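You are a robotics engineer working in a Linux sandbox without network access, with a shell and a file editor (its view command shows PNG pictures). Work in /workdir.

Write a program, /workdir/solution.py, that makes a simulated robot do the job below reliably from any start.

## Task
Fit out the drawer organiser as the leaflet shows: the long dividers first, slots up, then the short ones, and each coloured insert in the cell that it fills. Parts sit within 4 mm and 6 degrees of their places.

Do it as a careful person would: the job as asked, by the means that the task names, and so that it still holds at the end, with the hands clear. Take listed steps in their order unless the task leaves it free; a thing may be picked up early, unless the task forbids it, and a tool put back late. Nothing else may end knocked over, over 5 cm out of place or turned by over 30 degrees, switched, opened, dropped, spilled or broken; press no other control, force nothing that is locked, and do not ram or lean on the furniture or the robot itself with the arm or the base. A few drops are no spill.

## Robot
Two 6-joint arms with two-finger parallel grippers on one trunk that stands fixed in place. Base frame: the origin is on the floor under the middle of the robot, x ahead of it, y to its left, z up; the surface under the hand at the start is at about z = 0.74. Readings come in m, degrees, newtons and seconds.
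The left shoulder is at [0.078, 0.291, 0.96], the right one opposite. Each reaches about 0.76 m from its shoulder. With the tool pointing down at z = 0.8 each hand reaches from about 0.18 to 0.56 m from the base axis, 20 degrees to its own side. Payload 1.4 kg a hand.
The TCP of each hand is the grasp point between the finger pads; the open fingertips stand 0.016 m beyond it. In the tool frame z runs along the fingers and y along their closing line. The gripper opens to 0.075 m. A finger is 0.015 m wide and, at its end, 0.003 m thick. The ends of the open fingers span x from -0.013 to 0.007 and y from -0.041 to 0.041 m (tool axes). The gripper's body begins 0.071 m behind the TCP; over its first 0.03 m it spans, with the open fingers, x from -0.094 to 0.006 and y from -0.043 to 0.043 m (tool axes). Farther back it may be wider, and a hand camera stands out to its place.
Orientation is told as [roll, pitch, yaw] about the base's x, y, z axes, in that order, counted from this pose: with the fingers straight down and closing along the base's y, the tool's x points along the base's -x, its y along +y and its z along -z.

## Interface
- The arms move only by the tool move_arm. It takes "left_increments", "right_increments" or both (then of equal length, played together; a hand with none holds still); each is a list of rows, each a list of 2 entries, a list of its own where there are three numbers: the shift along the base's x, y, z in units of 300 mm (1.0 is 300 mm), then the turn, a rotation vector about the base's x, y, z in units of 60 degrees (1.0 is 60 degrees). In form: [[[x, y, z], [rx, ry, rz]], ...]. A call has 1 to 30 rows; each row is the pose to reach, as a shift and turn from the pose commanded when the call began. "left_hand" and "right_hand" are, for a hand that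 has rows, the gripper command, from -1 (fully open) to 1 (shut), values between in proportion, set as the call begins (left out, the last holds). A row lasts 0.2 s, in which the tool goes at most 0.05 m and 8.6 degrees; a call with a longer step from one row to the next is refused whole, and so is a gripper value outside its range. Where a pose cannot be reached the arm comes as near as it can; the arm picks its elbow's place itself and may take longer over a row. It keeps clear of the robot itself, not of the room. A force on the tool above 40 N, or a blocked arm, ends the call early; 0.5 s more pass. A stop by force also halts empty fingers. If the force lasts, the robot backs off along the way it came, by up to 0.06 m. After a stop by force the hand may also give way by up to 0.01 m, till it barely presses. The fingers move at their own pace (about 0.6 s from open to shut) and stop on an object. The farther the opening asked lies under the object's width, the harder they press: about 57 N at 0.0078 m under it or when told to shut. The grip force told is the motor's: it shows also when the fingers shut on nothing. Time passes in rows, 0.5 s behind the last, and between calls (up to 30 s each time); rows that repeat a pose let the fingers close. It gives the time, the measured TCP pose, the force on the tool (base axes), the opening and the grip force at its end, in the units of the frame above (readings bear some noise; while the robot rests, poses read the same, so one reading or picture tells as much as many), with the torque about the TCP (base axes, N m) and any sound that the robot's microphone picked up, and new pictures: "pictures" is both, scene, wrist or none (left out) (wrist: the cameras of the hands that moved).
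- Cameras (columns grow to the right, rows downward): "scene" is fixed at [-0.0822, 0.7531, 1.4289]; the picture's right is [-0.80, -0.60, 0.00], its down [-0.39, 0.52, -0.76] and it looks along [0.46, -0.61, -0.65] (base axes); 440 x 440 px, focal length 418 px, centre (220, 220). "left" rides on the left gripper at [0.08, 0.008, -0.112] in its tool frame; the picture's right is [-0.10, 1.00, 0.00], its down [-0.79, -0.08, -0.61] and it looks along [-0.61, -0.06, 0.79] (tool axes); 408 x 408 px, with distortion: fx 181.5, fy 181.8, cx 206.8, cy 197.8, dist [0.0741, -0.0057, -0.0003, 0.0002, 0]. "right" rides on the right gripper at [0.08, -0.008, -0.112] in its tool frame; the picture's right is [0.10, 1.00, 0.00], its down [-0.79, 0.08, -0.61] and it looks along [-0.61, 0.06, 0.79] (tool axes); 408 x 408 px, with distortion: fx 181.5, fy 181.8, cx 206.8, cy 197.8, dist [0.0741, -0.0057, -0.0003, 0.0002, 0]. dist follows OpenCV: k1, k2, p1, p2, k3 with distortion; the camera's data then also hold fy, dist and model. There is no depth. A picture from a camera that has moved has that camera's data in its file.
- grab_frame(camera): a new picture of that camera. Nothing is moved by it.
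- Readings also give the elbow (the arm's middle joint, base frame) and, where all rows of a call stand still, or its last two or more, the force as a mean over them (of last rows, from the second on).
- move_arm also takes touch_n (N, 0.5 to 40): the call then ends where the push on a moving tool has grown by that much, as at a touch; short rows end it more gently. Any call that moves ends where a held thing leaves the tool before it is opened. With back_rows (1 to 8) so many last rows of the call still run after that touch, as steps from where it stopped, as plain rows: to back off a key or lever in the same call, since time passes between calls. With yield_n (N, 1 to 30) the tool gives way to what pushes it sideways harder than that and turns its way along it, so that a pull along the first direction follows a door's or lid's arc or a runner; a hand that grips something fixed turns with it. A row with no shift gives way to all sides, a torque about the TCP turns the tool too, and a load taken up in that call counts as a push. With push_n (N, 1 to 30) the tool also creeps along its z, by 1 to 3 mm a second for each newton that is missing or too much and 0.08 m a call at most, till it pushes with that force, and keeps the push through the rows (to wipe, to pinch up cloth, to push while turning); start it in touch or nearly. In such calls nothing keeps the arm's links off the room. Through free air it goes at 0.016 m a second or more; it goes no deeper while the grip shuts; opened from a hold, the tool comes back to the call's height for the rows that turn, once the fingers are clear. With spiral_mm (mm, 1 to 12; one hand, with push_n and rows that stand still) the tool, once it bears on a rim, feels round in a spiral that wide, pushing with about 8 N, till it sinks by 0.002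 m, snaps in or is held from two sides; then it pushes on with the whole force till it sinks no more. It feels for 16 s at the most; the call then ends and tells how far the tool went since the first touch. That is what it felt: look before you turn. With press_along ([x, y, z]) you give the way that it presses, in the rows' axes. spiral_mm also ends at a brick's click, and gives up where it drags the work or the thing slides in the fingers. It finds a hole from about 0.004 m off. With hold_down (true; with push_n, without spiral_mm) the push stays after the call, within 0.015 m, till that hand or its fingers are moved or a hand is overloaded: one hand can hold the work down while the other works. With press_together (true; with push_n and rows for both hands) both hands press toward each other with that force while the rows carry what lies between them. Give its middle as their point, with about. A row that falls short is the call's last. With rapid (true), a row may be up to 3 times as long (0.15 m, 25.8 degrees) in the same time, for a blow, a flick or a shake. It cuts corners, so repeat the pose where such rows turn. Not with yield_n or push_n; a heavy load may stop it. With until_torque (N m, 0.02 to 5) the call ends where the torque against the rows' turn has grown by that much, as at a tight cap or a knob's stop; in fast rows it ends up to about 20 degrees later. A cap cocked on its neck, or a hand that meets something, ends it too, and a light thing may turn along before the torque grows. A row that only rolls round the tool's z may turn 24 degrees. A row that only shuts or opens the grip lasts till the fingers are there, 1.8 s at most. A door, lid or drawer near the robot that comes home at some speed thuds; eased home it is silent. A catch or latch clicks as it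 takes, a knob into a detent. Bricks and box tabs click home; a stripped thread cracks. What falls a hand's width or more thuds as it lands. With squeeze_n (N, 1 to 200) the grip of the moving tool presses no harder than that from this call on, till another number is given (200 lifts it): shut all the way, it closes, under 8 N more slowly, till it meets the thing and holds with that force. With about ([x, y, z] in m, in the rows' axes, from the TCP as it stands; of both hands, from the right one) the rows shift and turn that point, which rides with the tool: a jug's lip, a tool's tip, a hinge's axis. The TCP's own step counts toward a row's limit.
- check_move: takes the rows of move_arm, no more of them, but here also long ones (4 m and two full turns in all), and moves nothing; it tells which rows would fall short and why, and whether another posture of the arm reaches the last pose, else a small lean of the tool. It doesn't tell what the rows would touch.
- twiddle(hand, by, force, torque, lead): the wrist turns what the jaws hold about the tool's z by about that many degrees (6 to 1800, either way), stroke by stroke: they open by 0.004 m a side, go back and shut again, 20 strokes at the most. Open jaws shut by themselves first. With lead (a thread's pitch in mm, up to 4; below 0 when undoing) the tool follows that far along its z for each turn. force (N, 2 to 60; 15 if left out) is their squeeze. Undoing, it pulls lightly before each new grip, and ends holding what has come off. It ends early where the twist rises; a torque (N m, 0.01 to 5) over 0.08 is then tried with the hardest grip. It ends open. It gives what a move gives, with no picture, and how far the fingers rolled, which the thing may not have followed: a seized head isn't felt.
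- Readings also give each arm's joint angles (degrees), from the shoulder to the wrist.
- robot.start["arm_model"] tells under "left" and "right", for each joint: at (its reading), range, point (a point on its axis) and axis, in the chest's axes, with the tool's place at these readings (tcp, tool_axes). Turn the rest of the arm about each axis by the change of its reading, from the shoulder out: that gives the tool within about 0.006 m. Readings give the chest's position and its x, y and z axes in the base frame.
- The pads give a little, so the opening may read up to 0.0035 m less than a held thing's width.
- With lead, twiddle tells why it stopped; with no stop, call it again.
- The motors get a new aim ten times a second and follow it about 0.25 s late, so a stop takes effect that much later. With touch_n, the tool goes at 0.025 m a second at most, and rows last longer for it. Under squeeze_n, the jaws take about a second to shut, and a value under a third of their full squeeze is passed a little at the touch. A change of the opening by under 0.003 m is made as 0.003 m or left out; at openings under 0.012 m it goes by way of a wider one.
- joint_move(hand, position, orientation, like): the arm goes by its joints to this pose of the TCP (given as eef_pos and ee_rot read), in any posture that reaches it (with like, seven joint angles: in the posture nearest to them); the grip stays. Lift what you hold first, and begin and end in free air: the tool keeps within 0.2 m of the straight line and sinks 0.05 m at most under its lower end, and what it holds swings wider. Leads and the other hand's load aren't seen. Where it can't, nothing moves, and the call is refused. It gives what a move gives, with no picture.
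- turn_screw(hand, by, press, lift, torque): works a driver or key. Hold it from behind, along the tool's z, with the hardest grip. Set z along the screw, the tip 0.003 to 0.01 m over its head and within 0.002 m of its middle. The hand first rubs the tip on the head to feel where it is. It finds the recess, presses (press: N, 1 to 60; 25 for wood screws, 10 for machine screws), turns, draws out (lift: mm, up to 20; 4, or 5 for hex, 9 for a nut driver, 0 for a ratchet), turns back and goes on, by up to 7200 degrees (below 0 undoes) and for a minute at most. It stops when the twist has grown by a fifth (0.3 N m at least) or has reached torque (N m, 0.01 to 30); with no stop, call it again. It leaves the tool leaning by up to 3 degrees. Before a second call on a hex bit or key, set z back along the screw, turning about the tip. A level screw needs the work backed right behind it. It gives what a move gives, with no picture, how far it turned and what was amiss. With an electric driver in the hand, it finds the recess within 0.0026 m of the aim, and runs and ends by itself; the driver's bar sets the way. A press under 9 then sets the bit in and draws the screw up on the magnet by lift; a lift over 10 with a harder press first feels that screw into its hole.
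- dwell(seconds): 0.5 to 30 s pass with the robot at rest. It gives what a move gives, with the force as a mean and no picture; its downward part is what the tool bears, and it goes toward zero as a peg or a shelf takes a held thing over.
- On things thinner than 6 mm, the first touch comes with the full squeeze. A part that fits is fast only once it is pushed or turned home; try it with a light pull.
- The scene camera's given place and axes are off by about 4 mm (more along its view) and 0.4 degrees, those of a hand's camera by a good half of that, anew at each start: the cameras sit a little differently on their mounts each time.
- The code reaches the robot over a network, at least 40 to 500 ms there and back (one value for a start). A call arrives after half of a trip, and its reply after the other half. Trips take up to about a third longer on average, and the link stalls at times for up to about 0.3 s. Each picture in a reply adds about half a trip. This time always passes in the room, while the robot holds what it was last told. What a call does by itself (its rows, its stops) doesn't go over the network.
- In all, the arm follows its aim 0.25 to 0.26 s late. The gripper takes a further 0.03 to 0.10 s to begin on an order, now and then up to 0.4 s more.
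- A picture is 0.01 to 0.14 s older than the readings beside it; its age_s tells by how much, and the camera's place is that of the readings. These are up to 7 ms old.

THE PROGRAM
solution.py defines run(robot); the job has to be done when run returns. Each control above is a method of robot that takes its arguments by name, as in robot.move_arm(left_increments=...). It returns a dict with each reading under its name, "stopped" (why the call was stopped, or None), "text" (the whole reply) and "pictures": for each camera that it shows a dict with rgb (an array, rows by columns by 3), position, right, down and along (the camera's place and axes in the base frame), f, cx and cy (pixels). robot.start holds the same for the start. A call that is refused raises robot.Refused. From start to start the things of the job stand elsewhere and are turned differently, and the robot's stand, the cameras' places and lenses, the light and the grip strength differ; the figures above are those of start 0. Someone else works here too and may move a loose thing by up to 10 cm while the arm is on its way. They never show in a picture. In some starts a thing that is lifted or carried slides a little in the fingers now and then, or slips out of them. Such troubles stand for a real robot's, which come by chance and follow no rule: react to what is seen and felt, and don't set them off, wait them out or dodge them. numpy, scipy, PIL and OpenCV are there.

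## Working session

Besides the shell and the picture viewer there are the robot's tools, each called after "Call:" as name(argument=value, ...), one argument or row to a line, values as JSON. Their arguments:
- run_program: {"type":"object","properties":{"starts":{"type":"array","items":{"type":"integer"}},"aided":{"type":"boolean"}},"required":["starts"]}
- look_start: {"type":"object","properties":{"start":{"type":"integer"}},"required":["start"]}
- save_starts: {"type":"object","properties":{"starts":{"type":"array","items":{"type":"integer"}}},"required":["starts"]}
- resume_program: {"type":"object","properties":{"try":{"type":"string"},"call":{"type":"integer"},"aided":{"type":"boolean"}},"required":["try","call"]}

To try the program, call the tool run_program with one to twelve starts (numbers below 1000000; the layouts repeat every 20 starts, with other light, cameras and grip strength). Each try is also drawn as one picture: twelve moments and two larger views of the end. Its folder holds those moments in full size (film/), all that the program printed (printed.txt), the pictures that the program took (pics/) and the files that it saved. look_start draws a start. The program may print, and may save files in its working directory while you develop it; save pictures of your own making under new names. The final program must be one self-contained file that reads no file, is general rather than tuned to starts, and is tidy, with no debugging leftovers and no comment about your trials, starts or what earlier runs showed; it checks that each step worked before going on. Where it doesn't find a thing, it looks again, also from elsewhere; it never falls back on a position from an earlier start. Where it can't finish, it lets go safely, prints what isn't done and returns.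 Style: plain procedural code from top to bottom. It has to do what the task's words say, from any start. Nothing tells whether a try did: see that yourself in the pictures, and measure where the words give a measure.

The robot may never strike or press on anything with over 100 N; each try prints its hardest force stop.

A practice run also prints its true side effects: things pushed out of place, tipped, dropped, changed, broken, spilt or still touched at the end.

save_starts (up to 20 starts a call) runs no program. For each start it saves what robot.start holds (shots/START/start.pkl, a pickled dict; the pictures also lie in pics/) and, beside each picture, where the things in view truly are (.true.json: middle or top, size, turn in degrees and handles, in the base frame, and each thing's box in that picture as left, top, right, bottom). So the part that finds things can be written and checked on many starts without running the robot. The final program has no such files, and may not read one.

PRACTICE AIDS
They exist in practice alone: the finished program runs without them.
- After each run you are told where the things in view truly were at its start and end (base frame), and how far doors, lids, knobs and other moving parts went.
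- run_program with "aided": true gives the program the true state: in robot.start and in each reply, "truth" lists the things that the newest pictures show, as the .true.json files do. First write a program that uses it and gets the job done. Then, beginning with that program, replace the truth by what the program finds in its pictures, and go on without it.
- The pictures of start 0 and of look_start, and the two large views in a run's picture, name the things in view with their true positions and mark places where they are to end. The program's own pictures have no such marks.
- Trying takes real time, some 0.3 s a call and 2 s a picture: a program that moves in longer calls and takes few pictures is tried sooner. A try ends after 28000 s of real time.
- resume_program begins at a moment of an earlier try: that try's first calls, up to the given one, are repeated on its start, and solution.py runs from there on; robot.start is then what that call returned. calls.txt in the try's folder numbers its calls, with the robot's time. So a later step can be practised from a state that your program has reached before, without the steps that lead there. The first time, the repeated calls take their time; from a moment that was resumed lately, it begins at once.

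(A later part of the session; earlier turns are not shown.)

```bash
cd /workdir && cat build.py && cat mock.py && cat dev_run.py dev_common.py
```

```text
import glob,sys
src=''.join(open(f).read() for f in sorted(glob.glob('src/*.py')))
open('core.py','w').write(src)
if len(sys.argv)>1 and sys.argv[1]=='final': open('solution.py','w').write(src.rstrip()+'\n')
elif len(sys.argv)>1: open('solution.py','w').write(src+''.join(open(f).read() for f in sys.argv[1:]))
"""kinematic dry run on made-up layouts: mock.py FIRST LAST"""
import core,sys,pickle,time,traceback,builtins
from core import *
START=pickle.load(open('shots/0/start.pkl','rb'));LAY=pickle.load(open('layouts.pkl','rb'))
OUT=[];VERB=len(sys.argv)>3
def log(s):
    OUT.append(s)
    if VERB: builtins.print(s,flush=True)
class Robot:
    start=START
    class Refused(Exception): pass
def make_layout(w,r):
    while True:
        for t in [w.case,w.rack]+w.inserts: put(w,t,None,0)
        c=np.array([r.uniform(.375,.585),r.uniform(-.18,.09)])
        put(w,w.case,shift(*c,TABLE)@turn('z',r.choice([-90,-90,0,180,90])+r.uniform(-12,12)),0)
        k=c+[r.uniform(-.08,.04),r.uniform(.29,.39)]
        if not(.39<k[0]<.565 and .15<k[1]<.42): continue
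        put(w,w.rack,shift(*k,TABLE+.0005)@turn('z',r.uniform(-17,10)),0)
        if box_gap(part_balls(w.case,w.case.pose),things_about(w,but=[w.case]))<.012: continue
        b=c+[r.uniform(-.07,.05),r.uniform(-.35,-.28)]
        T=LAY[r.choice([i for i,T in enumerate(LAY) if 'bin board' in T and all(c+' insert' in T for c in INSERTS)])]
        ok=True
        for p in w.inserts:
            at=b+np.subtract(T[p.name+' insert']['centre'][:2],T['bin board']['centre'][:2])+r.normal(0,.015,2)
            P=shift(*at,.783)@turn('z',r.uniform(-180,180))@turn('x',r.choice([0,0,0,1])*r.uniform(-12,12))
            ok&=bool(box_gap(part_balls(p,P),things_about(w))>.012 and .28<at[0]<.69 and at[1]>-.575 and length(at-shoulder('right')[:2])<.665)
            put(w,p,P,0)
        if ok: return
def survey(w):
    r=np.random.default_rng(SEED);make_layout(w,r)
    for h,arm in w.arms.items(): w.mean[arm.slot]=r.multivariate_normal(*arm_prior(h))
    rim=carry(pose_of(w,w.case),corners(w.case))
    w.furniture[3:]=[(shift(max(rim[:,0].max()+.01,.57),rim[:,1].mean(),TABLE)@turn('y',33),np.array([LEAFLET]))]
    feet=np.vstack([carry(pose_of(w,t),corners(t))[:,:2] for t in w.things]);w.area=np.array([feet.min(0),feet.max(0)])
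    if r.random()<.4:
        t=r.choice([w.case]*2+w.inserts);old=t.pose
        for _ in range(20):
            a=r.uniform(0,6.3);P=shift(*r.uniform(.05,.095)*np.array([np.cos(a),np.sin(a)]))@old
            if box_gap(part_balls(t,P),w.furniture[1:]+things_about(w,but=[t]))>.01 and (t is w.case or length(P[:2,3]-shoulder('right')[:2])<.665): t.pose=P;log('{moved %s}'%t.name);break
    log('case %.0f,%.0f,%.0f'%(*w.case.pose[:2,3]*1e3,heading(w.case.pose)));core.W=w;w.case0=w.case.pose
def follow(w,hand,path,pace=1.):
    arm,o=w.arms[hand],w.arms[OTHER[hand]];rows=in_rows(hand,[arm.q,*path],1.)
    def gaps(q): return np.array([arms_gap(w,hand,q,arm.opening,o.q,o.opening),arm_gap(arm_balls(w,hand,q,arm.opening,truly=False),TRUNK)-.004])
    g=gaps(rows).min(1)
    if (g<np.minimum(-.002,gaps(arm.q)-.002)).any():
        shun(w,hand,path[-1]);raise Trouble('%s refused %s'%(hand,(g*1e3).round()))
    for p in children(w,hand):
        if pace==1:
            gap=box_gap(part_balls(p,true_pose(hand,rows,w.mean[arm.slot])@within(w,p,hand)),surroundings(w,but=[p])).min()
            if gap<0: log('!load %.0f'%(gap*1e3))
    arm.q=arm.aim=np.clip(path[-1],LOWEST+.7,HIGHEST-.7)
def set_jaws(w,hand,opening,squeeze=200): w.arms[hand].opening=opening if opening else getattr(w,'width',.005)
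def study(w,view,part,suspect=False): view.shows={'case':True};return True
def hunt(w,part): put(w,part,part.last,0)
def note_(name,f):
    g=getattr(core,name)
    def h(*a,**k): f(*a,**k);return g(*a,**k)
    setattr(core,name,h)
for k,v in dict(survey=survey,follow=follow,set_jaws=set_jaws,study=study,hunt=hunt,relax=lambda *a:0,reset_aim=lambda *a:0,calibrate=lambda w:0,recognise=lambda *a,**k:True,
    check_direction=lambda *a:0,snap=lambda w,h:SimpleNamespace(hand=h),MOST_STEPS=30,print=lambda t:log('[%s]'%str(t).replace('the ','')[:50])).items(): setattr(core,k,v)
note_('take',lambda w,h,p,g:setattr(w,'width',float(widths(p,g))-.0005))
note_('lower',lambda w,p,g:log(p.name[0]+p.parent[0].upper()));note_('hand_over',lambda *a:log('>'));note_('drag_case',lambda w,s:log('drag%.0f'%(-s[0]*1e3)));note_('set_down',lambda w,p,*a:log('down:'+p.name))
if __name__=='__main__':
    for SEED in range(int(sys.argv[1]),int(sys.argv[2])):
        OUT.clear();t=time.time()
        try: core.run(Robot())
        except Exception: log('CRASH '+traceback.format_exc(limit=-2)[-400:])
        s=[o for i,o in enumerate(OUT) if o not in OUT[max(0,i-2):i] or o[0]!='[']
        builtins.print(SEED,'FAIL' if any('not done' in o or 'CRASH' in o for o in OUT) else 'ok',' '.join(s)[:420],'|%.0fs'%(time.time()-t),flush=True)
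def gdesc(g):
    x=-g[:3,0];return '%d,%d,%d/%s%d'%(g[0,3]*1e3,g[1,3]*1e3,g[2,3]*1e3,'%d:'%np.degrees(np.arctan2(x[1],x[0])),-np.degrees(np.arcsin(x[2])))
wrap('take',before=lambda w,h,p,g:say('TAKE',h,nm(p),gdesc(g)),after=lambda r,w,h,p,g:say('  shut',w.arms[h].opening))
wrap('hand_over',before=lambda w,p,pl,g:say('HANDOVER',nm(p),pl[:3,3],'hd %.0f lean %.0f'%(heading(pl),lean(pl))))
wrap('drag_case',before=lambda w,p:say('DRAG',p),after=lambda r,w,p:say('DRAGGED',-w.dragged[0],w.dragged))
wrap('lower',before=lambda w,p,g:say('LOWER',nm(p),p.parent,gdesc(invert(within(w,p,p.parent))),g[:2,3]*1e3) or setattr(DEV,'low',(p,g)),after=lambda r,w,p,g:say('LOWERED',fmt(to_twist(invert(g)@within(w,p,w.case)))) or setattr(DEV,'low',None))
def _feet(w,tag):
    if getattr(DEV,'low',None) and is_held(DEV.low[0]):
        p,g=DEV.low;h=p.parent;F=corners(p)[:4];m=(carry(invert(g)@within(w,p,w.case),F)-F)*1e3
        say('  feet',tag,'%.1f %.1f %.1f | %.1f %.1f %.1f'%(*m[0],*m[2]),*(('F',DEV.reply[h+'_ft_force'],'lead',(w.arms[h].aim-w.arms[h].q).round(1)) if tag=='move' else ()))
wrap('glide',after=lambda r,w,*a,**k:_feet(w,'move'))
wrap('study',after=lambda r,w,v,p,**k:_feet(w,'seen '+v.hand[0]))
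def print(*a):
    if isinstance(a[0],Exception): say('TROUBLE',str(a[0])[:130]);DEV.low=None
    else: say('PRINT',*a)
NAMES={'long':'long divider','short':'short divider',**{c:c+' insert' for c in INSERTS}}
def _found(r,w,p):
    P=pose_of(w,p);t=min(DEV.truth.get(NAMES[p.name],[]),key=lambda x:length(P[:3,3]-x['centre']),default=None)
    say('FOUND',nm(p),P[:3,3].round(3)*1e3,'hd %.0f lean %.0f'%(heading(P),lean(P)),'off %.0f'%(1e3*length(P[:3,3]-t['centre'])),t['yaw'],t['tilt'])
wrap('hunt',before=lambda w,p:say('HUNT',nm(p),p.last[:3,3]*1e3),after=_found)
wrap('set_down',before=lambda w,p,*a:say('SETDOWN',nm(p)))
_run=run
MOST_STEPS=32
def run(robot):
    try:
        _run(robot);w=DEV.w;say('FINAL')
        for h in HANDS:
            go_and_see(w,h,[w.case],nearest=.2);travel(w,h,HOME)
    except Exception: say(traceback.format_exc(limit=-5))
    report(DEV.w);pickle.dump(freeze(DEV.w),open('world.pkl','wb'))


# ---- dev only
import pickle, builtins, time, traceback, os
LOG=open('log.txt','w')
DEV=SimpleNamespace(calls=0,pics=0,t0=time.time(),w=None,truth={},views=[],time=0)
def say(*a): builtins.print('%3d'%DEV.calls,*a,file=LOG,flush=True)
np.set_printoptions(precision=2,suppress=True,linewidth=200)
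def tpose(t,z=None): return shift(*t['centre'][:2],z or t['centre'][2])@turn('z',t['yaw'])
def fmt(t): return '[%s | %s]'%(' '.join('%.1f'%(v*1e3) for v in t[:3]),' '.join('%.2f'%v for v in np.degrees(t[3:])))
def nm(t): return t if isinstance(t,str) or t is None else t.name+(str([d is t for d in DEV.w.dividers].index(True)) if t.name in('long','short') else '')
class Spy:
    def __init__(s,r): s.r=r;s.start=r.start;s.Refused=r.Refused;s.take(r.start)
    def take(s,rep):
        DEV.time=rep.get('time_s',DEV.time)
        T={}
        for t in rep.get('truth') or []: T.setdefault(t['name'],[]).append(t)
        for k,v in T.items():
            o=DEV.truth.get(k)
            if o and len(v)==1 and 'divider' not in k.replace('divider board','') and length(np.subtract(v[0]['centre'],o[0]['centre']))>.008 and not any(t.name in k and (t.origin is not None) for t in DEV.w.inserts): say('MOVED',k,o[0]['centre'],o[0]['yaw'],v[0]['centre'],v[0]['yaw'])
        DEV.truth.update(T);DEV.new=T
    def __getattr__(s,k):
        def f(**a):
            DEV.calls+=1;rep=getattr(s.r,k)(**a);s.take(rep)
            if k=='check_move' and 'short' not in rep['text']: return rep
            if k not in('grab_frame','check_move'): DEV.reply=rep
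            extra=[l for l in rep['text'].split('\n') if not l.split(':')[0].startswith(('left_','right_','time_s','chest','left joints allow','right joints allow'))]
            if k!='grab_frame' and (rep['stopped'] or len(' '.join(extra))>0) and ' '.join(extra)[:25] not in DEV.__dict__.setdefault('boring',set()):
                say('  TEXT',rep['stopped'],' '.join(extra)[:300])
            return rep
        return f
def wrap(name,before=None,after=None):
    f=globals()[name]
    def g(*a,**k):
        if before: before(*a,**k)
        r=f(*a,**k)
        if after: after(r,*a,**k)
        return r
    globals()[name]=g
_nw=new_world
def new_world(robot):
    DEV.w=_nw(Spy(robot));return DEV.w
def freeze(w):
    import copy
    lens={h:w.arms[h].lens for h in HANDS};memo={id(w.robot):None}
    if hasattr(w,'tables'): memo[id(w.tables)]={}
    for t in w.things: memo[id(t.shape)]=None
    for h in HANDS: memo[id(lens[h])]=None
    return copy.deepcopy(w,memo)
def _snap(view,w,hand):
    DEV.pics+=1;say('snap',DEV.pics,hand,'t=%.0f'%DEV.time,'cam',view.camera[:3,3].round(3)*100)
    os.makedirs('views',exist_ok=True)
    pickle.dump(dict(w=freeze(w),hand=hand,pic=view.lens,truth=DEV.new),open('views/%03d.pkl'%DEV.pics,'wb'))
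wrap('snap',after=_snap)
_learn=learn
def learn(w,view,thing,match):
    hand=view.hand;p0=sight(w,hand,thing)[0];_learn(w,view,thing,match)
    say('    learn',nm(thing),'q%.2f n%.0f s%.0f'%(match.quality,match.edges.weights.sum(),match.surprise),fmt(to_twist(invert(p0)@sight(w,hand,thing)[0])))
wrap('recognise',after=lambda r,w,v,t,*a,**k: r is False and say('    NOT SEEN',nm(t)))
wrap('locate',after=lambda r,w,v,t,*a,**k: say('    locate',nm(t),bool(r)))
wrap('check_direction',after=lambda r,w,v,t: say('    votes',nm(t),'%.1f'%t.votes,'%.0f'%heading(pose_of(w,t))))
def report(w):
    names={'case':'bamboo case','rack':'divider board','long':'long divider','short':'short divider',**{c:c+' insert' for c in INSERTS}}
    for t in w.things:
        if not is_found(t): say('MISSING',nm(t));continue
        P=pose_of(w,t);tr=min(DEV.truth.get(names[t.name],[]),key=lambda x:length(P[:3,3]-x['centre']),default=None)
        if tr: say('  true',nm(t),(P[:3,3]-tr['centre'])*1e3,'yaw %.1f'%((heading(P)-tr['yaw']+90)%360-90),'lean %.1f/%s'%(lean(P),tr['tilt']))
    T=DEV.truth;z=[round(t['centre'][2]*1e3) for k in('long divider','short divider') for t in T.get(k,[])],[round(t['centre'][2]*1e3) for k in INSERTS for t in T.get(k+' insert',[])]
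    say('RESULT','OK' if z==([773]*5,[782]*4) and not open_seats(w) else 'CHECK %s open %d'%(z,len(open_seats(w))))
    say('leaflet',DEV.truth.get('leaflet'),DEV.truth.get('bin board'))
    for h in HANDS: say(h,w.mean[w.arms[h].slot][:21]*np.r_[[1]*6,[1e3]*3,1,1,[1e3]*3,[57.3]*3,[1]*4])
    say('real time %.0f cpu %.0f'%(time.time()-DEV.t0,time.process_time()))
```

```bash
cd /workdir && python3 build.py dev_common.py dev_run.py && (OMP_NUM_THREADS=1 OPENBLAS_NUM_THREADS=1 nohup python3 mock.py 6 66 > m0.txt 2>&1 &) ; (cd /workdir && OMP_NUM_THREADS=1 OPENBLAS_NUM_THREADS=1 nohup python3 mock.py 66 126 > m1.txt 2>&1 &) ; cat src/h_plan.py
```

```text
# ---------------------------------------------------------------- choosing grips

BACK_OFF = shift(z=-0.045)
LIFT = shift(z=0.078)
TILTS = (-48, -40, -32, -24, -14, 0, 14, 26)
SPARE = 0.02
HANDOVER_COST = 4
REGRIP_COST = 14
PULLS = np.array([0, 0.03, 0.045, 0.06, 0.08, 0.1])


def faces(grips):
    """The part's axis along which each grip closes, more or less."""
    closing = grips[..., :3, 1]
    return np.sign(closing) * np.eye(3)[np.abs(closing).argmax(-1)]


def rolled(grips, degrees):
    """Grips turned about the middle of the pads, so that the fingers lean across what they pinch."""
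    return grips @ shift(z=0.007) @ turn("x", degrees) @ shift(z=-0.007)


def roll(grips):
    return -np.degrees(np.arcsin((faces(grips) * grips[..., :3, 2]).sum(-1)))


def squared(grips):
    """The grips as they are once the pads have turned the part flat between them."""
    return rolled(grips, -roll(grips))


def widths(part, grips):
    """How far the jaws stand apart in these grips: across the whole part, or across one wall."""
    wall = INSERT["wall"] if part.name in INSERTS else CASE["outer"][0] - CASE["inner"][0]
    central = np.abs((grips[..., :3, 3] * faces(grips)).sum(-1)) < 0.012
    return np.where(central, 2 * np.abs(faces(grips)) @ part.shape.bounds[1], wall / 1000)


def open_for(part, grips, spare=SPARE):
    return np.minimum(widths(part, grips) + spare, 0.075)


def grips_at(part, spots, tilts):
    """Tool poses that come down each spot's z and close along its y, as far as the hand stays off the part."""
    grips = np.array([spot @ turn("z", flip) @ turn("y", tilt) @ DOWN for spot in spots for flip in (0, 180) for tilt in tilts])
    return grips[box_gap(hand_balls(grips, open_for(part, grips)), [(np.eye(4), part.shape.hull)]) > -0.001]


def with_room(part, grips, least):
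    """The grips in which the open hand keeps this far off the part all the way in."""
    on_the_way = grips @ shift(z=-np.arange(0, 0.04, 0.005))[:, None]
    openings = np.broadcast_to(np.maximum(open_for(part, grips), READY), on_the_way.shape[:2])
    return grips[box_gap(hand_balls(on_the_way, openings), [(np.eye(4), part.shape.hull)]).min(0) > least]


def stations(part, top_only):
    """Places along a divider, away from its ends and its slots."""
    slots = SHORT_PLACES if part.name == "long" else () if top_only else LONG_PLACES
    return [along / 1000 for along in range(-150, 151, 15)
            if abs(along) < DIVIDER[part.name] - 15 and all(abs(along - slot) > 12 for slot in slots)]


def usual_grips(part):
    """Tool poses in a part's frame that pinch its top edge, or an end of a divider."""
    if part.name in INSERTS:
        half = np.array(INSERTS[part.name][0]) / 1000 - INSERT["wall"] / 2000
        spots = [turn("z", 90 * wall) @ shift(along * (half[wall % 2] - 0.014), half[1 - wall % 2], INSERT["height"] / 1000 - 0.002)
                 for wall in range(4) for along in (-1, -0.5, 0, 0.5, 1)]
    elif part.name == "case":
        half = np.add(CASE["outer"], CASE["inner"]) / 2000
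        spots = [turn("z", 90 * wall) @ shift(along / 1000, half[1 - wall % 2], CASE["top"] / 1000 - 0.008)
                 for wall in range(4) for along in range(-75, 76, 15)]
    else:
        spots = [shift(along, 0, DIVIDER["height"] / 1000 - 0.016) for along in stations(part, True)]
        spots += [turn("y", end) @ shift(z=DIVIDER[part.name] / 1000 - 0.016) for end in (-90, 90)]
    return with_room(part, grips_at(part, spots, TILTS), 0.0052)


def odd_grips(part):
    """Grips for a part that has fallen or is far off.

    An insert is taken by its body, or by a wall with the hand leaning outward, which tips it up as the jaws shut.
    A divider is taken by its very edge, or by both edges if it lies flat.
    """
    half = part.shape.bounds[1]
    if part.name in INSERTS:
        spots = [turn("z", wall) @ turn("y", around) @ shift(z=out) for wall, across in ((0, half[1]), (90, half[0]))
                 for around in range(0, 360, 45) for out in (0.005, 0.022) if across < 0.034]
        walls = usual_grips(part)
        walls = walls[lean(walls @ DOWN) < 28]
        outward = np.sign((faces(walls) * walls[:, :3, 3]).sum(1))
        return np.concatenate([grips_at(part, spots, (-15, 0, 15))]
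                              + [with_room(part, rolled(walls, degrees * outward), 0.003) for degrees in (18, 26, 34)])
    spots = [shift(along) @ turn("x", around) @ shift(z=out) for along in stations(part, False)
             for around, out in ((0, half[2]), (180, half[2]), (180, half[2] - 0.014), (90, 0.014), (-90, 0.014))]
    return grips_at(part, spots, (-30, -15, 0, 15))


def grip_cost(grips):
    """Grips near the middle and without much lean are the surest."""
    return (grips[..., 0, 3] ** 2 + grips[..., 1, 3] ** 2) / 0.075 ** 2 + (lean(grips @ DOWN) / 45) ** 2


def effort(w, hand, poses, solids, openings, least=0.0):
    """A cost for having the tool at each pose; endless where it can't be there."""
    q, cost = motors(w, hand, poses), np.full(poses.shape[:-2], np.inf)
    reached = room_in_joints(q) > 2
    q, openings = q[reached], np.broadcast_to(openings, reached.shape)[reached]
    gap = np.minimum(arm_gap(arm_balls(w, hand, q, openings), solids), arm_gap(arm_balls(w, hand, q, openings, truly=False), TRUNK))
    near = np.where(gap > least - 0.003, 6 * np.exp(np.minimum(least - gap, 0.003) / 0.002), np.inf)
    shunned = np.exp(-(length(q[:, None] - w.arms[hand].shunned) / 12) ** 2).sum(1)
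    cost[reached] = 3 * np.exp((6 - ease(hand, q, w.mean[w.arms[hand].slot])) / 4) + near + 8 * shunned
    return cost


def pick_costs(w, hand, part, grips):
    poses, solids = pose_of(w, part) @ grips, surroundings(w, but=[part])
    costs = [np.max([effort(w, hand, at, solids, open_for(part, grips, spare)) for at in (poses @ BACK_OFF, poses, LIFT @ poses)], 0)
             for spare in (SPARE, SPARE / 2)]
    return np.minimum(costs[0], costs[1] + 3)


def place_costs(w, hand, part, grips, goal):
    poses = shift(z=0.005 * (part.name in INSERTS)) @ pose_of(w, w.case) @ goal @ grips
    solids, openings = surroundings(w, but=[part]), open_for(part, grips, 0.012)
    return np.max([effort(w, hand, at, solids, openings) for at in (LIFT @ poses, poses, poses @ BACK_OFF)], 0) + grip_cost(grips)


def meeting_places(w):
    """Poses in front of the robot at which a part may change hands: some about upright, the others anyhow."""
    def draw(low, high):
        return w.random.uniform(low, high, 200)
    upright = (shift(draw(0.3, 0.46), draw(-0.1, 0.1), draw(0.88, 0.95)) @ turn("z", draw(-180, 180))
               @ turn("y", draw(-1, 1) ** 3 * 30) @ turn("x", draw(-1, 1) ** 3 * 30))
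    anyhow = (shift(draw(0.34, 0.5), draw(-0.1, 0.1), draw(0.88, 1.0)) @ turn("z", draw(-180, 180))
              @ turn("y", draw(-1, 1) ** 3 * 90) @ turn("x", draw(-180, 180)))
    return np.concatenate([upright, anyhow])


def hold_costs(w, hand, part, places, grips):
    solids = w.furniture + [(shift(z=0.08), np.array([TABLE_TOP]))]
    poses, openings = places[:, None] @ grips, open_for(part, grips)
    cost = np.maximum(*(effort(w, hand, at, solids, openings, least=0.013) for at in (poses, poses @ BACK_OFF)))
    cost += (lean(places)[:, None] / 120) ** 2
    return np.where(box_gap(part_balls(part, places), solids)[:, None] > 0.015, cost, np.inf).astype(np.float32)


def pair_costs(part, first, second):
    """A cost for two hands to hold one part at once, and to come and go."""
    def gaps(a, b):
        others = hand_balls(b, open_for(part, second))
        return np.array([ball_gap(hand_balls(grip, opening), others) for grip, opening in zip(a, open_for(part, first))])
    backs = shift(z=BACK_OFF[2, 3] * np.array([0.5, 1]))
    gap = np.min([gaps(first, second)] + [np.minimum(gaps(first @ back, second), gaps(first, second @ back)) for back in backs], 0)
    return np.where(gap > 0.015, 2 * np.exp((0.015 - gap) / 0.008), np.inf).astype(np.float32)


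def handover_table(w, part):
    if part.name not in w.tables:
        grips, places = usual_grips(part), meeting_places(w)
        w.tables[part.name] = SimpleNamespace(grips=grips, places=places, pairs=pair_costs(part, grips, grips),
                                              hold={hand: hold_costs(w, hand, part, places, grips) for hand in HANDS})
    return w.tables[part.name]


def plan_route(w, part, goal):
    """The least costs to bring a part to a goal with up to three handovers: for each hand and grip, and on taking it over."""
    table = handover_table(w, part)
    direct = {hand: place_costs(w, hand, part, table.grips, goal) for hand in HANDS}
    costs = direct
    for _ in range(3):
        takers = {hand: (table.hold[hand] + costs[hand] + 0.3 * grip_cost(table.grips) + HANDOVER_COST).astype(np.float32)
                  for hand in HANDS}
        costs = {hand: np.min([direct[hand]] + [hold + (table.pairs + taker).min(1) for hold, taker
                                                in zip(table.hold[hand], takers[OTHER[hand]]) if taker.min() < 50], 0)
                 for hand in HANDS}
    return SimpleNamespace(goal=goal, costs=costs, takers=takers)


def handover_costs(w, hand, part, grips, route):
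    """For each of these grips, each meeting place and each grip of the other hand, the cost from there on."""
    table = handover_table(w, part)
    return (hold_costs(w, hand, part, table.places, grips).T[:, :, None] + pair_costs(part, grips, table.grips)[:, None]
            + route.takers[OTHER[hand]])


def free_spots(w, part, count):
    """Upright poses with room all round, on the stretch of the table that is known to be there."""
    x, y = w.random.uniform(np.maximum(w.area[0] + 0.02, (0.24, -0.55)), np.minimum(w.area[1] - 0.02, 0.55), (count, 2)).T
    spots = shift(x, y, TABLE - part.shape.bounds[0, 2]) @ turn("z", w.random.uniform(-180, 180, count))
    return spots[box_gap(part_balls(part, spots), surroundings(w, but=[part])[1:]) > 0.012]


def spot_costs(w, hand, part, grips, spots):
    """A cost for each grip to set the part down at each spot."""
    poses, solids = spots @ grips[:, None], surroundings(w, but=[part])
    return np.max([effort(w, hand, at, solids, open_for(part, grips)[:, None]) for at in (LIFT @ poses, poses, poses @ BACK_OFF)], 0)


def plan_pick(w, part, route):
    """The cost, the hand and the grip for the best way to take a part up; an insert may be set down on its way."""
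    ways, grips, regrip = [], handover_table(w, part).grips, part.name in INSERTS
    for hand in HANDS:
        onward = np.minimum(route.costs[hand], REGRIP_COST + 2 * grip_cost(grips) if regrip else np.inf)
        costs = pick_costs(w, hand, part, grips) + 0.5 * grip_cost(grips) + onward
        ways.append((costs.min(), hand, grips[costs.argmin()]))
    for hand in HANDS if lean(pose_of(w, part)) > 25 or min(way[0] for way in ways) > 30 else ():
        grips = odd_grips(part)
        costs = pick_costs(w, hand, part, grips) + (grips[:, 0, 3] / 0.05) ** 2 + np.abs(roll(grips)) / 6 + 4
        grips, costs = grips[np.argsort(costs)[:40]], np.sort(costs)[:40]
        held = squared(grips)
        onward = [place_costs(w, hand, part, held, route.goal), handover_costs(w, hand, part, held, route).min((1, 2))]
        if regrip:
            onward.append(REGRIP_COST + spot_costs(w, hand, part, held, free_spots(w, part, 600)).min(1, initial=np.inf))
        costs += np.min(onward, 0)
        ways.append((costs.min(), hand, grips[costs.argmin()]))
    return min(ways, key=lambda way: way[0])


def plan_spot(w, part, route=None):
    """Where to set a held part down, if need be so that it can be taken from there along a route."""
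    spots, grips = free_spots(w, part, 10000), handover_table(w, part).grips
    costs = spot_costs(w, part.parent, part, invert(within(w, part, part.parent))[None], spots)[0]
    spots, costs = spots[costs < 40][:1500], costs[costs < 40][:1500]
    costs += length(spots[:, :3, 3] - pose_of(w, part)[:3, 3]) / 0.5
    if route and len(spots):
        best = {hand: np.argsort(route.costs[hand])[:16] for hand in HANDS}
        onward = [spot_costs(w, hand, part, grips[best[hand]], spots) + route.costs[hand][best[hand], None] for hand in HANDS]
        costs += np.minimum(np.min(onward, (0, 1)), 100)
    return spots[costs.argmin()] if len(spots) else None


def plan_onward(w, part, route):
    """For a held part: the cost from here on, and the place and the other hand's grip if it should change hands."""
    table, giver, taker = handover_table(w, part), part.parent, OTHER[part.parent]
    held = invert(within(w, part, giver))
    direct, costs = place_costs(w, giver, part, held[None], route.goal)[0], handover_costs(w, giver, part, held[None], route)[0]
    for index in np.argsort(costs, axis=None)[:1500]:
        place, taken = np.unravel_index(index, costs.shape)
        if not costs[place, taken] < direct:
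            break
        both = table.places[place] @ np.array([[held, table.grips[taken]]] * 3)
        both[1, 0], both[2, 1] = both[1, 0] @ BACK_OFF, both[2, 1] @ BACK_OFF
        if arms_gap(w, giver, motors(w, giver, both[:, 0]), open_for(part, held), motors(w, taker, both[:, 1]), READY).min() > 0.008:
            return costs[place, taken], (table.places[place], table.grips[taken])
    return direct, None


def plan_drag(w, step):
    """The cost, the hand and the grip for the best way to drag the case by this much."""
    grips, before = usual_grips(w.case), pose_of(w, w.case)
    after, riders = shift(*step) @ before, [w.case] + children(w, w.case)
    off_line = length(np.cross(grips[:, :3, 3] * [1, 1, 0] @ before[:3, :3].T, step / length(step)))
    solids = surroundings(w, but=riders) + [(after @ within(w, part, w.case), part.shape.hull) for part in riders[1:]]
    costs = np.array([pick_costs(w, hand, w.case, grips) + (off_line / 0.03) ** 2 + (lean(grips @ DOWN) / 30) ** 2
                      + sum(effort(w, hand, at, solids, READY) for at in (after @ grips, after @ grips @ BACK_OFF)) for hand in HANDS])
    costs[[bool(children(w, hand)) for hand in HANDS]] = np.inf
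    hand, grip = np.unravel_index(costs.argmin(), costs.shape)
    return costs.min(), HANDS[hand], grips[grip]


def plan_pull(w, seats):
    """How far the case should come toward the robot for the hands to reach these seats with ease."""
    home, others, totals = w.case.pose, things_about(w, but=[w.case] + children(w, w.case)), []
    parts = [w.kinds[seat.kind][0] for seat in seats]
    picks = {(part.name, hand): np.minimum(pick_costs(w, hand, part, handover_table(w, part).grips) - 1, REGRIP_COST)
             for part in parts for hand in HANDS if part.name in INSERTS and not is_held(part)}
    for pull in PULLS[PULLS <= max(0, min(0.13 - length(w.dragged), pose_of(w, w.case)[0, 3] - w.area[0, 0] - 0.06))]:
        w.case.pose = shift(-pull) @ home
        if pull and (min(totals) < 2 or box_gap(part_balls(w.case, pose_of(w, w.case)), others) < 0.005):
            break
        costs = [min((picks.get((part.name, hand), 0) + place_costs(w, hand, part, handover_table(w, part).grips, goal)).min()
                     for hand in HANDS for goal in seat.goals) for part, seat in zip(parts, seats)]
        totals.append(np.clip(costs, 2, 100).sum() - 2 * len(seats) + (2 + 20 * pull) * (pull > 0))
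    w.case.pose = home
    return np.array([-PULLS[np.argmin(totals)], 0, 0])
```

```bash
cd /workdir && cat src/i_work.py
```

```text
# ---------------------------------------------------------------- handling the parts

DEPTH = (CASE["top"] - CASE["floor"]) / 1000
WIGGLE = np.array([(0, 0), (1, 0), (0.7, 0.7), (0, 1), (-0.7, 0.7), (-1, 0), (-0.7, -0.7), (0, -1), (0.7, -0.7), (0, 0)])


def lose(w, part):
    forget(w, part)
    raise Trouble(f"the {part.name} part is not where it should be")


def grips_it(w, hand, part):
    width = widths(part, invert(within(w, part, hand)))
    return max(0.4 * width, width - 0.006) < w.arms[hand].opening < width + 0.003


def check_hold(w, part):
    if not grips_it(w, part.parent, part):
        lose(w, part)


def study(w, view, part, suspect=False):
    """Learn from the things that stand still, then see whether the part is where it should be."""
    view.shows = {thing.name: recognise(w, view, thing, but=part) for thing in (w.case, w.rack) if thing is not part}
    return recognise(w, view, part, suspect=suspect or is_held(part) and part.parent != view.hand)


def fumble(w, hand, part):
    """A grip has failed: back off, and don't trust the part's pose any longer."""
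    shun(w, hand, w.arms[hand].q)
    let_go(w, hand, SPARE * (w.arms[hand].opening < 0.012))
    if part is not w.case and not is_held(part):
        forget(w, part)
    raise Trouble(f"the {hand} hand missed the {part.name} part")


def take(w, hand, part, grip):
    """Shut a hand on a part."""
    solids = surroundings(w, but=[part])
    spare = next((spare for spare in (SPARE, 0.75 * SPARE)
                  if box_gap(hand_balls(pose_of(w, part) @ grip, open_for(part, grip, spare)), solids) > 0), SPARE / 2)
    set_jaws(w, hand, max(open_for(part, grip, spare), spare + 0.006))
    for _ in range(4):
        aim = pose_of(w, part) @ grip
        travel(w, hand, motors(w, hand, aim @ BACK_OFF))
        view = snap(w, hand)
        if not study(w, view, part, suspect=True) and not is_held(part):
            lose(w, part)
        if part.name in INSERTS and part.votes < 10:
            check_direction(w, view, part)
        if tip_miss(pose_of(w, part) @ grip, aim) > 0.03:
            raise Trouble(f"the {part.name} part has moved")
        if tip_miss(pose_of(w, part) @ grip, aim) < 0.005:
            break
    aim = pose_of(w, part) @ grip
    settle(w, hand, aim @ shift(z=-0.032), 0.2 * spare, tries=4)
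    for tolerance in (0.0035, 0.005, 0.006):
        settle(w, hand, pose_of(w, part) @ grip, 0.002, tries=3)
        study(w, snap(w, hand), part)
        if tip_miss(pose_of(w, part) @ grip, aim) > 0.015:
            shun(w, hand, w.arms[hand].q)
            raise Trouble(f"the {part.name} part has moved")
        if tip_miss(pose_of(w, hand), pose_of(w, part) @ grip) < tolerance:
            break
    else:
        fumble(w, hand, part)
    set_jaws(w, hand, 0, squeeze=20 if part.name in INSERTS and widths(part, grip) > 0.01 else 200)
    if not grips_it(w, hand, part):
        fumble(w, hand, part)


def now_held(w, hand, part, grip):
    """The pads have turned the part flat between them; along them it is where it was seen."""
    slid = to_twist(invert(grip) @ invert(within(w, part, hand))) * [1, 0, 1, 0, 1, 0]
    grip = squared(grip) @ from_twist(slid)
    put(w, part, invert(grip), doubt_about(spread([1.5, 0.8, 1.5], [0.7, 1, 0.7]), grip), hand)


def let_go(w, hand, spare=SPARE):
    relax(w, hand)
    set_jaws(w, hand, max(w.arms[hand].opening, 0.005) + spare)
    w.arms[hand].leads = LEADS.copy()
    back = BACK_OFF[2, 3] * (2 if w.arms[hand].opening > 0.045 else 1)
    ways = np.array([pose_of(w, hand) @ shift(z=back), shift(z=-back) @ pose_of(w, hand)])
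    glide(w, hand, ways[np.argmin(effort(w, hand, ways, TRUNK, READY) + [0, 20])])


def pick(w, hand, part, grip):
    take(w, hand, part, grip)
    if part.origin is None:
        part.origin = pose_of(w, part)
    above = LIFT @ pose_of(w, hand)
    now_held(w, hand, part, grip)
    glide(w, hand, above)
    check_hold(w, part)
    study(w, snap(w, hand), part, suspect=True)


def raise_clear(w, part):
    """Lift a held part till it is above everything on the table."""
    rise = TABLE + 0.085 - carry(pose_of(w, part), corners(part))[:, 2].min()
    if rise > 0.005:
        lift(w, part.parent, rise)


def inspect(w, part, keep_off=()):
    """The other hand looks at a held part from the side; None if it finds no place to look from."""
    seen = None
    for _ in range(3):
        view = go_and_see(w, OTHER[part.parent], [part, w.case] if len(keep_off) else [part], keep_off)
        check_hold(w, part)
        seen = view and study(w, view, part)
        if seen:
            if part.name not in INSERTS:
                check_direction(w, view, part)
            break
        if view:
            loosen(w, part, 2 * leeway(w, part))
    return seen


def hand_over(w, part, place, grip):
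    giver, taker = part.parent, OTHER[part.parent]
    travel(w, giver, motors(w, giver, place @ invert(within(w, part, giver))))
    if inspect(w, part) is False:
        shun(w, giver, w.arms[giver].q)
        raise Trouble(f"the {part.name} part is not seen in the {giver} hand")
    study(w, snap(w, giver), part)
    take(w, taker, part, grip)
    now_held(w, taker, part, grip)
    let_go(w, giver)
    check_hold(w, part)


def cocked(part, corner, degrees, inset):
    """The pose that tips a part onto one of its lower corners, this far in from where that corner belongs."""
    foot, (x, y) = shift(*corners(part)[corner]), CORNERS[corner]
    return shift(-x * inset, -y * inset) @ foot @ turn("y", x * degrees) @ turn("x", -y * degrees) @ invert(foot)


def lower(w, part, goal):
    """Set a held part into its seat: a divider straight down, an insert with one corner first."""
    hand, feet, insert = part.parent, corners(part)[:4], part.name in INSERTS
    bottom, near_enough, tolerance = (0.002, 0.008, 0.003) if insert else (-0.002, 0.003, np.array([0.0022, 0.0018]))
    eyes, tried = [hand], np.zeros(4)

    def tool(height, tip=np.eye(4)):
        return shift(z=height) @ pose_of(w, w.case) @ goal @ tip @ invert(within(w, part, hand))

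    def offsets(tip=np.eye(4)):
        return carry(invert(goal) @ within(w, part, w.case), feet) - carry(tip, feet)

    def look():
        check_hold(w, part)
        views = [snap(w, eye) for eye in eyes]
        for view in views:
            study(w, view, part)
        if not any(view.shows["case"] for view in views):
            lose(w, w.case)

    def best_corner():
        ways = [(corner, degrees) for corner in range(4) for degrees in (8, 5, 0)]
        poses = np.array([tool(DEPTH, cocked(part, corner, degrees, 0)) for corner, degrees in ways])
        costs = effort(w, hand, poses, surroundings(w, but=[part]), READY) + [tried[corner] + (8 - degrees) / 3 for corner, degrees in ways]
        corner, degrees = ways[costs.argmin()]
        tried[corner] += 0.5
        return [cocked(part, corner, *shape) for shape in ((degrees, degrees / 3000), (degrees, -degrees / 3500), (0, -degrees / 4000))]

    def lined_up(tip, slack):
        for heights in ((0.021, 0.014), (0.009, 0.004)):
            for height in heights:
                nudge(w, hand, tool(DEPTH + height, tip))
            look()
        return (np.abs(offsets(tip)[:, :2]) < tolerance + slack).all()

    def goes_in(tips):
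        glide(w, hand, shift(z=DEPTH - (0.0045 if insert else 0.01) - offsets(tips[0])[:, 2].mean()) @ pose_of(w, hand), pace=0.1)
        if insert:
            glide(w, hand, tool(DEPTH - 0.0045, tips[1]), tool(DEPTH - 0.014, tips[2]), pace=0.1)
        look()
        for push, radius in () if insert else ((0.009, 0.003), (0.016, 0.004)):
            if offsets()[:, 2].max() > DEPTH - 0.005:
                glide(w, hand, *shift(*radius * WIGGLE.T) @ tool(DEPTH - push), pace=0.05)
                look()
        if offsets()[:, 2].max() > DEPTH - 0.003:
            return False
        for extra in (0, 0.006, 0.014):
            glide(w, hand, tool(bottom - extra), pace=0.2)
            if offsets()[:, 2].max() < near_enough:
                break
        look()
        return offsets()[:, 2].max() < 0.011

    for attempt in range(6):
        tips = best_corner() if insert else [np.eye(4)]
        postures = motors(w, hand, np.array([tool(LIFT[2, 3], tips[0]), tool(DEPTH, tips[0]), tool(0)]))
        if attempt == 0 or insert:
            travel(w, hand, postures[0])
        if attempt % 2 == 0 or insert:
            eyes = [hand, OTHER[hand]] if inspect(w, part, keep_off=postures[1:]) else [hand]
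        if lined_up(tips[0], 0.0002 * attempt) and goes_in(tips):
            break
        lift(w, hand, LIFT[2, 3] - offsets()[:, 2].min(), pace=0.3)
    else:
        shun(w, hand, w.arms[hand].q)
        raise Trouble(f"the {part.name} part does not go in")
    seated = doubt_about(spread(1, 1) if insert else spread([0.6, 0.25, 0.2], [0.4, 0.1, 0.1]))
    put(w, part, goal, seated, w.case)
    loosen(w, w.case, 0.05 * leeway(w, w.case))
    let_go(w, hand, 0.011)
    if not study(w, snap(w, eyes[-1]), part, suspect=True):
        lose(w, part)
    if offsets()[:, 2].max() < 0.004 and np.abs(offsets()).max() < 0.008:
        put(w, part, goal, seated, w.case)


def set_down(w, part, route=None):
    """Stand a held part on the table."""
    hand, spot = part.parent, plan_spot(w, part, route)
    if spot is None:
        raise Trouble(f"no room to put the {part.name} part down")
    tool = spot @ invert(within(w, part, hand))
    travel(w, hand, motors(w, hand, LIFT @ tool))
    glide(w, hand, shift(z=-0.004) @ tool, pace=0.2)
    hand_down(w, part, None, 2 * leeway(w, part))
    let_go(w, hand)
    if not study(w, snap(w, hand), part, suspect=True):
        lose(w, part)


def bring(w, part, route):
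    """Take a part from where it is to its goal in the case, or to a spot where it can be gripped better."""
    if not is_held(part):
        cost, hand, grip = plan_pick(w, part, route)
        if not np.isfinite(cost):
            lose(w, part)
        pick(w, hand, part, grip)
    if part.name in DIVIDER:
        loosen(w, part, 3 * leeway(w, part))
        if not inspect(w, part):
            lift(w, part.parent, 0.03)
    raise_clear(w, part)
    for _ in range(5):
        cost, handover = plan_onward(w, part, route)
        if cost > (1.5 * REGRIP_COST if part.name in INSERTS else 200):
            break
        if handover is None:
            return lower(w, part, route.goal)
        hand_over(w, part, *handover)
    set_down(w, part, route)


def drag_case(w, step):
    """Pinch a wall of the case and slide it over the table."""
    cost, hand, grip = plan_drag(w, step)
    if not np.isfinite(cost):
        raise Trouble("no way to take hold of the case")
    travel(w, OTHER[hand], HOME)
    take(w, hand, w.case, grip)
    arm, start, before = w.arms[hand], pose_of(w, hand), pose_of(w, w.case)
    goal, extra = motors(w, hand, shift(*step) @ start), np.zeros(6)
    try:
        for _ in range(8):
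            follow(w, hand, [goal + extra], pace=0.2)
            if (start[:3, 3] + step - pose_of(w, hand)[:3, 3]) @ step / length(step) < 0.004:
                break
            extra = np.clip(extra + 0.7 * (goal - arm.q), -7, 7)
    finally:
        gone = (pose_of(w, hand) - start)[:3, 3] * [1, 1, 0]
        w.dragged += gone
        w.case.pose = shift(*gone) @ w.case.pose
        loosen(w, w.case, leeway(w, w.case))
    let_go(w, hand)
    study(w, snap(w, hand), w.case)
    for _ in range(2):
        view = go_and_see(w, hand, [w.case])
        if view:
            study(w, view, w.case)
    w.dragged += (pose_of(w, w.case) - before)[:3, 3] * [1, 1, 0] - gone
    go_home(w, hand)


# ---------------------------------------------------------------- the job

MOST_STEPS = 50


def sits_at(w, part, goal):
    return (is_found(part) and is_found(w.case) and not is_held(part)
            and np.abs(carry(within(w, part, w.case) - goal, corners(part))).max() < 0.004)


def occupant(w, seat):
    """The part that sits in a seat, or None."""
    return next((part for part in w.kinds[seat.kind] for goal in seat.goals if sits_at(w, part, goal)), None)


def open_seats(w):
    return [seat for seat in w.seats if occupant(w, seat) is None]


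def choose(w, seats):
    """The part and the route for the next seat, so that the others of its kind can be filled easily too."""
    loose = [part for part in w.things if any(part.name == seat.kind for seat in seats)
             and not any(part is occupant(w, seat) for seat in w.seats)]
    urgent = [part for part in loose if is_held(part)] or [part for part in loose if part.origin is not None]
    seats = sorted(seats, key=lambda seat: (seat.kind not in [part.name for part in urgent], seat.tries))
    seats = [seat for seat in seats if seat.kind == seats[0].kind]
    parts = [part for part in loose if part.name == seats[0].kind]
    routes = [[plan_route(w, parts[0], goal) for goal in seat.goals] for seat in seats]
    if urgent and is_held(urgent[0]):
        costs = [[plan_onward(w, urgent[0], route)[0] + 3 * seat.tries for route in ways] for seat, ways in zip(seats, routes)]
        seat, way = np.unravel_index(np.argmin(costs), np.shape(costs))
        return seats[seat], urgent[0], routes[seat][way]
    costs = np.minimum([[[plan_pick(w, part, route)[0] for route in ways] for part in parts] for ways in routes], 200)
    matching = linear_sum_assignment(costs.min(2))[1]
    seat = next((seat for seat, i in enumerate(matching) if parts[i].origin is not None and costs[seat, i].min() < 60), 0)
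    return seats[seat], parts[matching[seat]], routes[seat][costs[seat, matching[seat]].argmin()]


def fill_next(w):
    """Fill one seat of the first stage that isn't complete."""
    seats = open_seats(w)
    step = plan_pull(w, seats)
    if step.any() and np.isfinite(plan_drag(w, step)[0]):
        drag_case(w, step)
    seats = [seat for seat in seats if seat.stage == seats[0].stage]
    for part in w.things:
        if is_held(part) and not any(part.name == seat.kind for seat in seats):
            set_down(w, part)
    seat, part, route = choose(w, seats)
    seat.tries += 1
    bring(w, part, route)


def clear_hands(w):
    """Lift what a hand holds out of the way, and take each empty hand home."""
    for part in w.things:
        if is_held(part) and not grips_it(w, part.parent, part):
            forget(w, part)
    for hand in sorted(HANDS, key=lambda hand: len(children(w, hand))):
        for part in children(w, hand):
            raise_clear(w, part)
        if not children(w, hand):
            if clearance(w, hand, w.arms[hand].q) < 0.015:
                let_go(w, hand, 0.011 * (w.arms[hand].opening < 0.012))
            go_home(w, hand)
            set_jaws(w, hand, READY)
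        reset_aim(w, hand)


def take_stock(w):
    """Make sure of the case and the rack, now and then of the arms too, and find again whatever is lost."""
    for thing in (w.case, w.rack):
        if is_found(thing):
            hand = near_hand(pose_of(w, thing))
            view = go_and_see(w, hand, [thing], nearest=0.2) if not children(w, hand) else None
            if view and recognise(w, view, thing) is False:
                forget(w, thing)
    search(w, HANDS, [w.case, w.rack])
    if w.troubles % 4 == 3:
        calibrate(w)
    for part in w.dividers + w.inserts:
        if not is_found(part):
            hunt(w, part)
            if any(part is occupant(w, seat) for seat in w.seats):
                hand_down(w, part, w.case, doubt_about(spread(1, 1)))


def leave(w):
    """Put down whatever is still held and take the hands out of the way."""
    for _ in range(3):
        try:
            clear_hands(w)
            for part in w.things:
                if is_held(part):
                    set_down(w, part)
                    clear_hands(w)
            return
        except (Trouble, w.robot.Refused) as trouble:
            print(trouble)


def run(robot):
    w = new_world(robot)
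    upset = True
    for steps_left in range(MOST_STEPS, 0, -1):
        try:
            if upset:
                clear_hands(w)
                (survey if w.area is None else take_stock)(w)
                upset = False
            elif open_seats(w) and steps_left > 5:
                fill_next(w)
            elif length(w.dragged) > 0.025:
                drag_case(w, -w.dragged)
            else:
                break
        except (Trouble, robot.Refused) as trouble:
            print(trouble)
            upset, w.troubles = True, w.troubles + 1
    leave(w)
    for seat in open_seats(w):
        print(f"not done: a {seat.kind} {'insert' if seat.kind in INSERTS else 'divider'} is not in its place")
    if length(w.dragged) > 0.025:
        print("not done: the case is not back where it stood")
```

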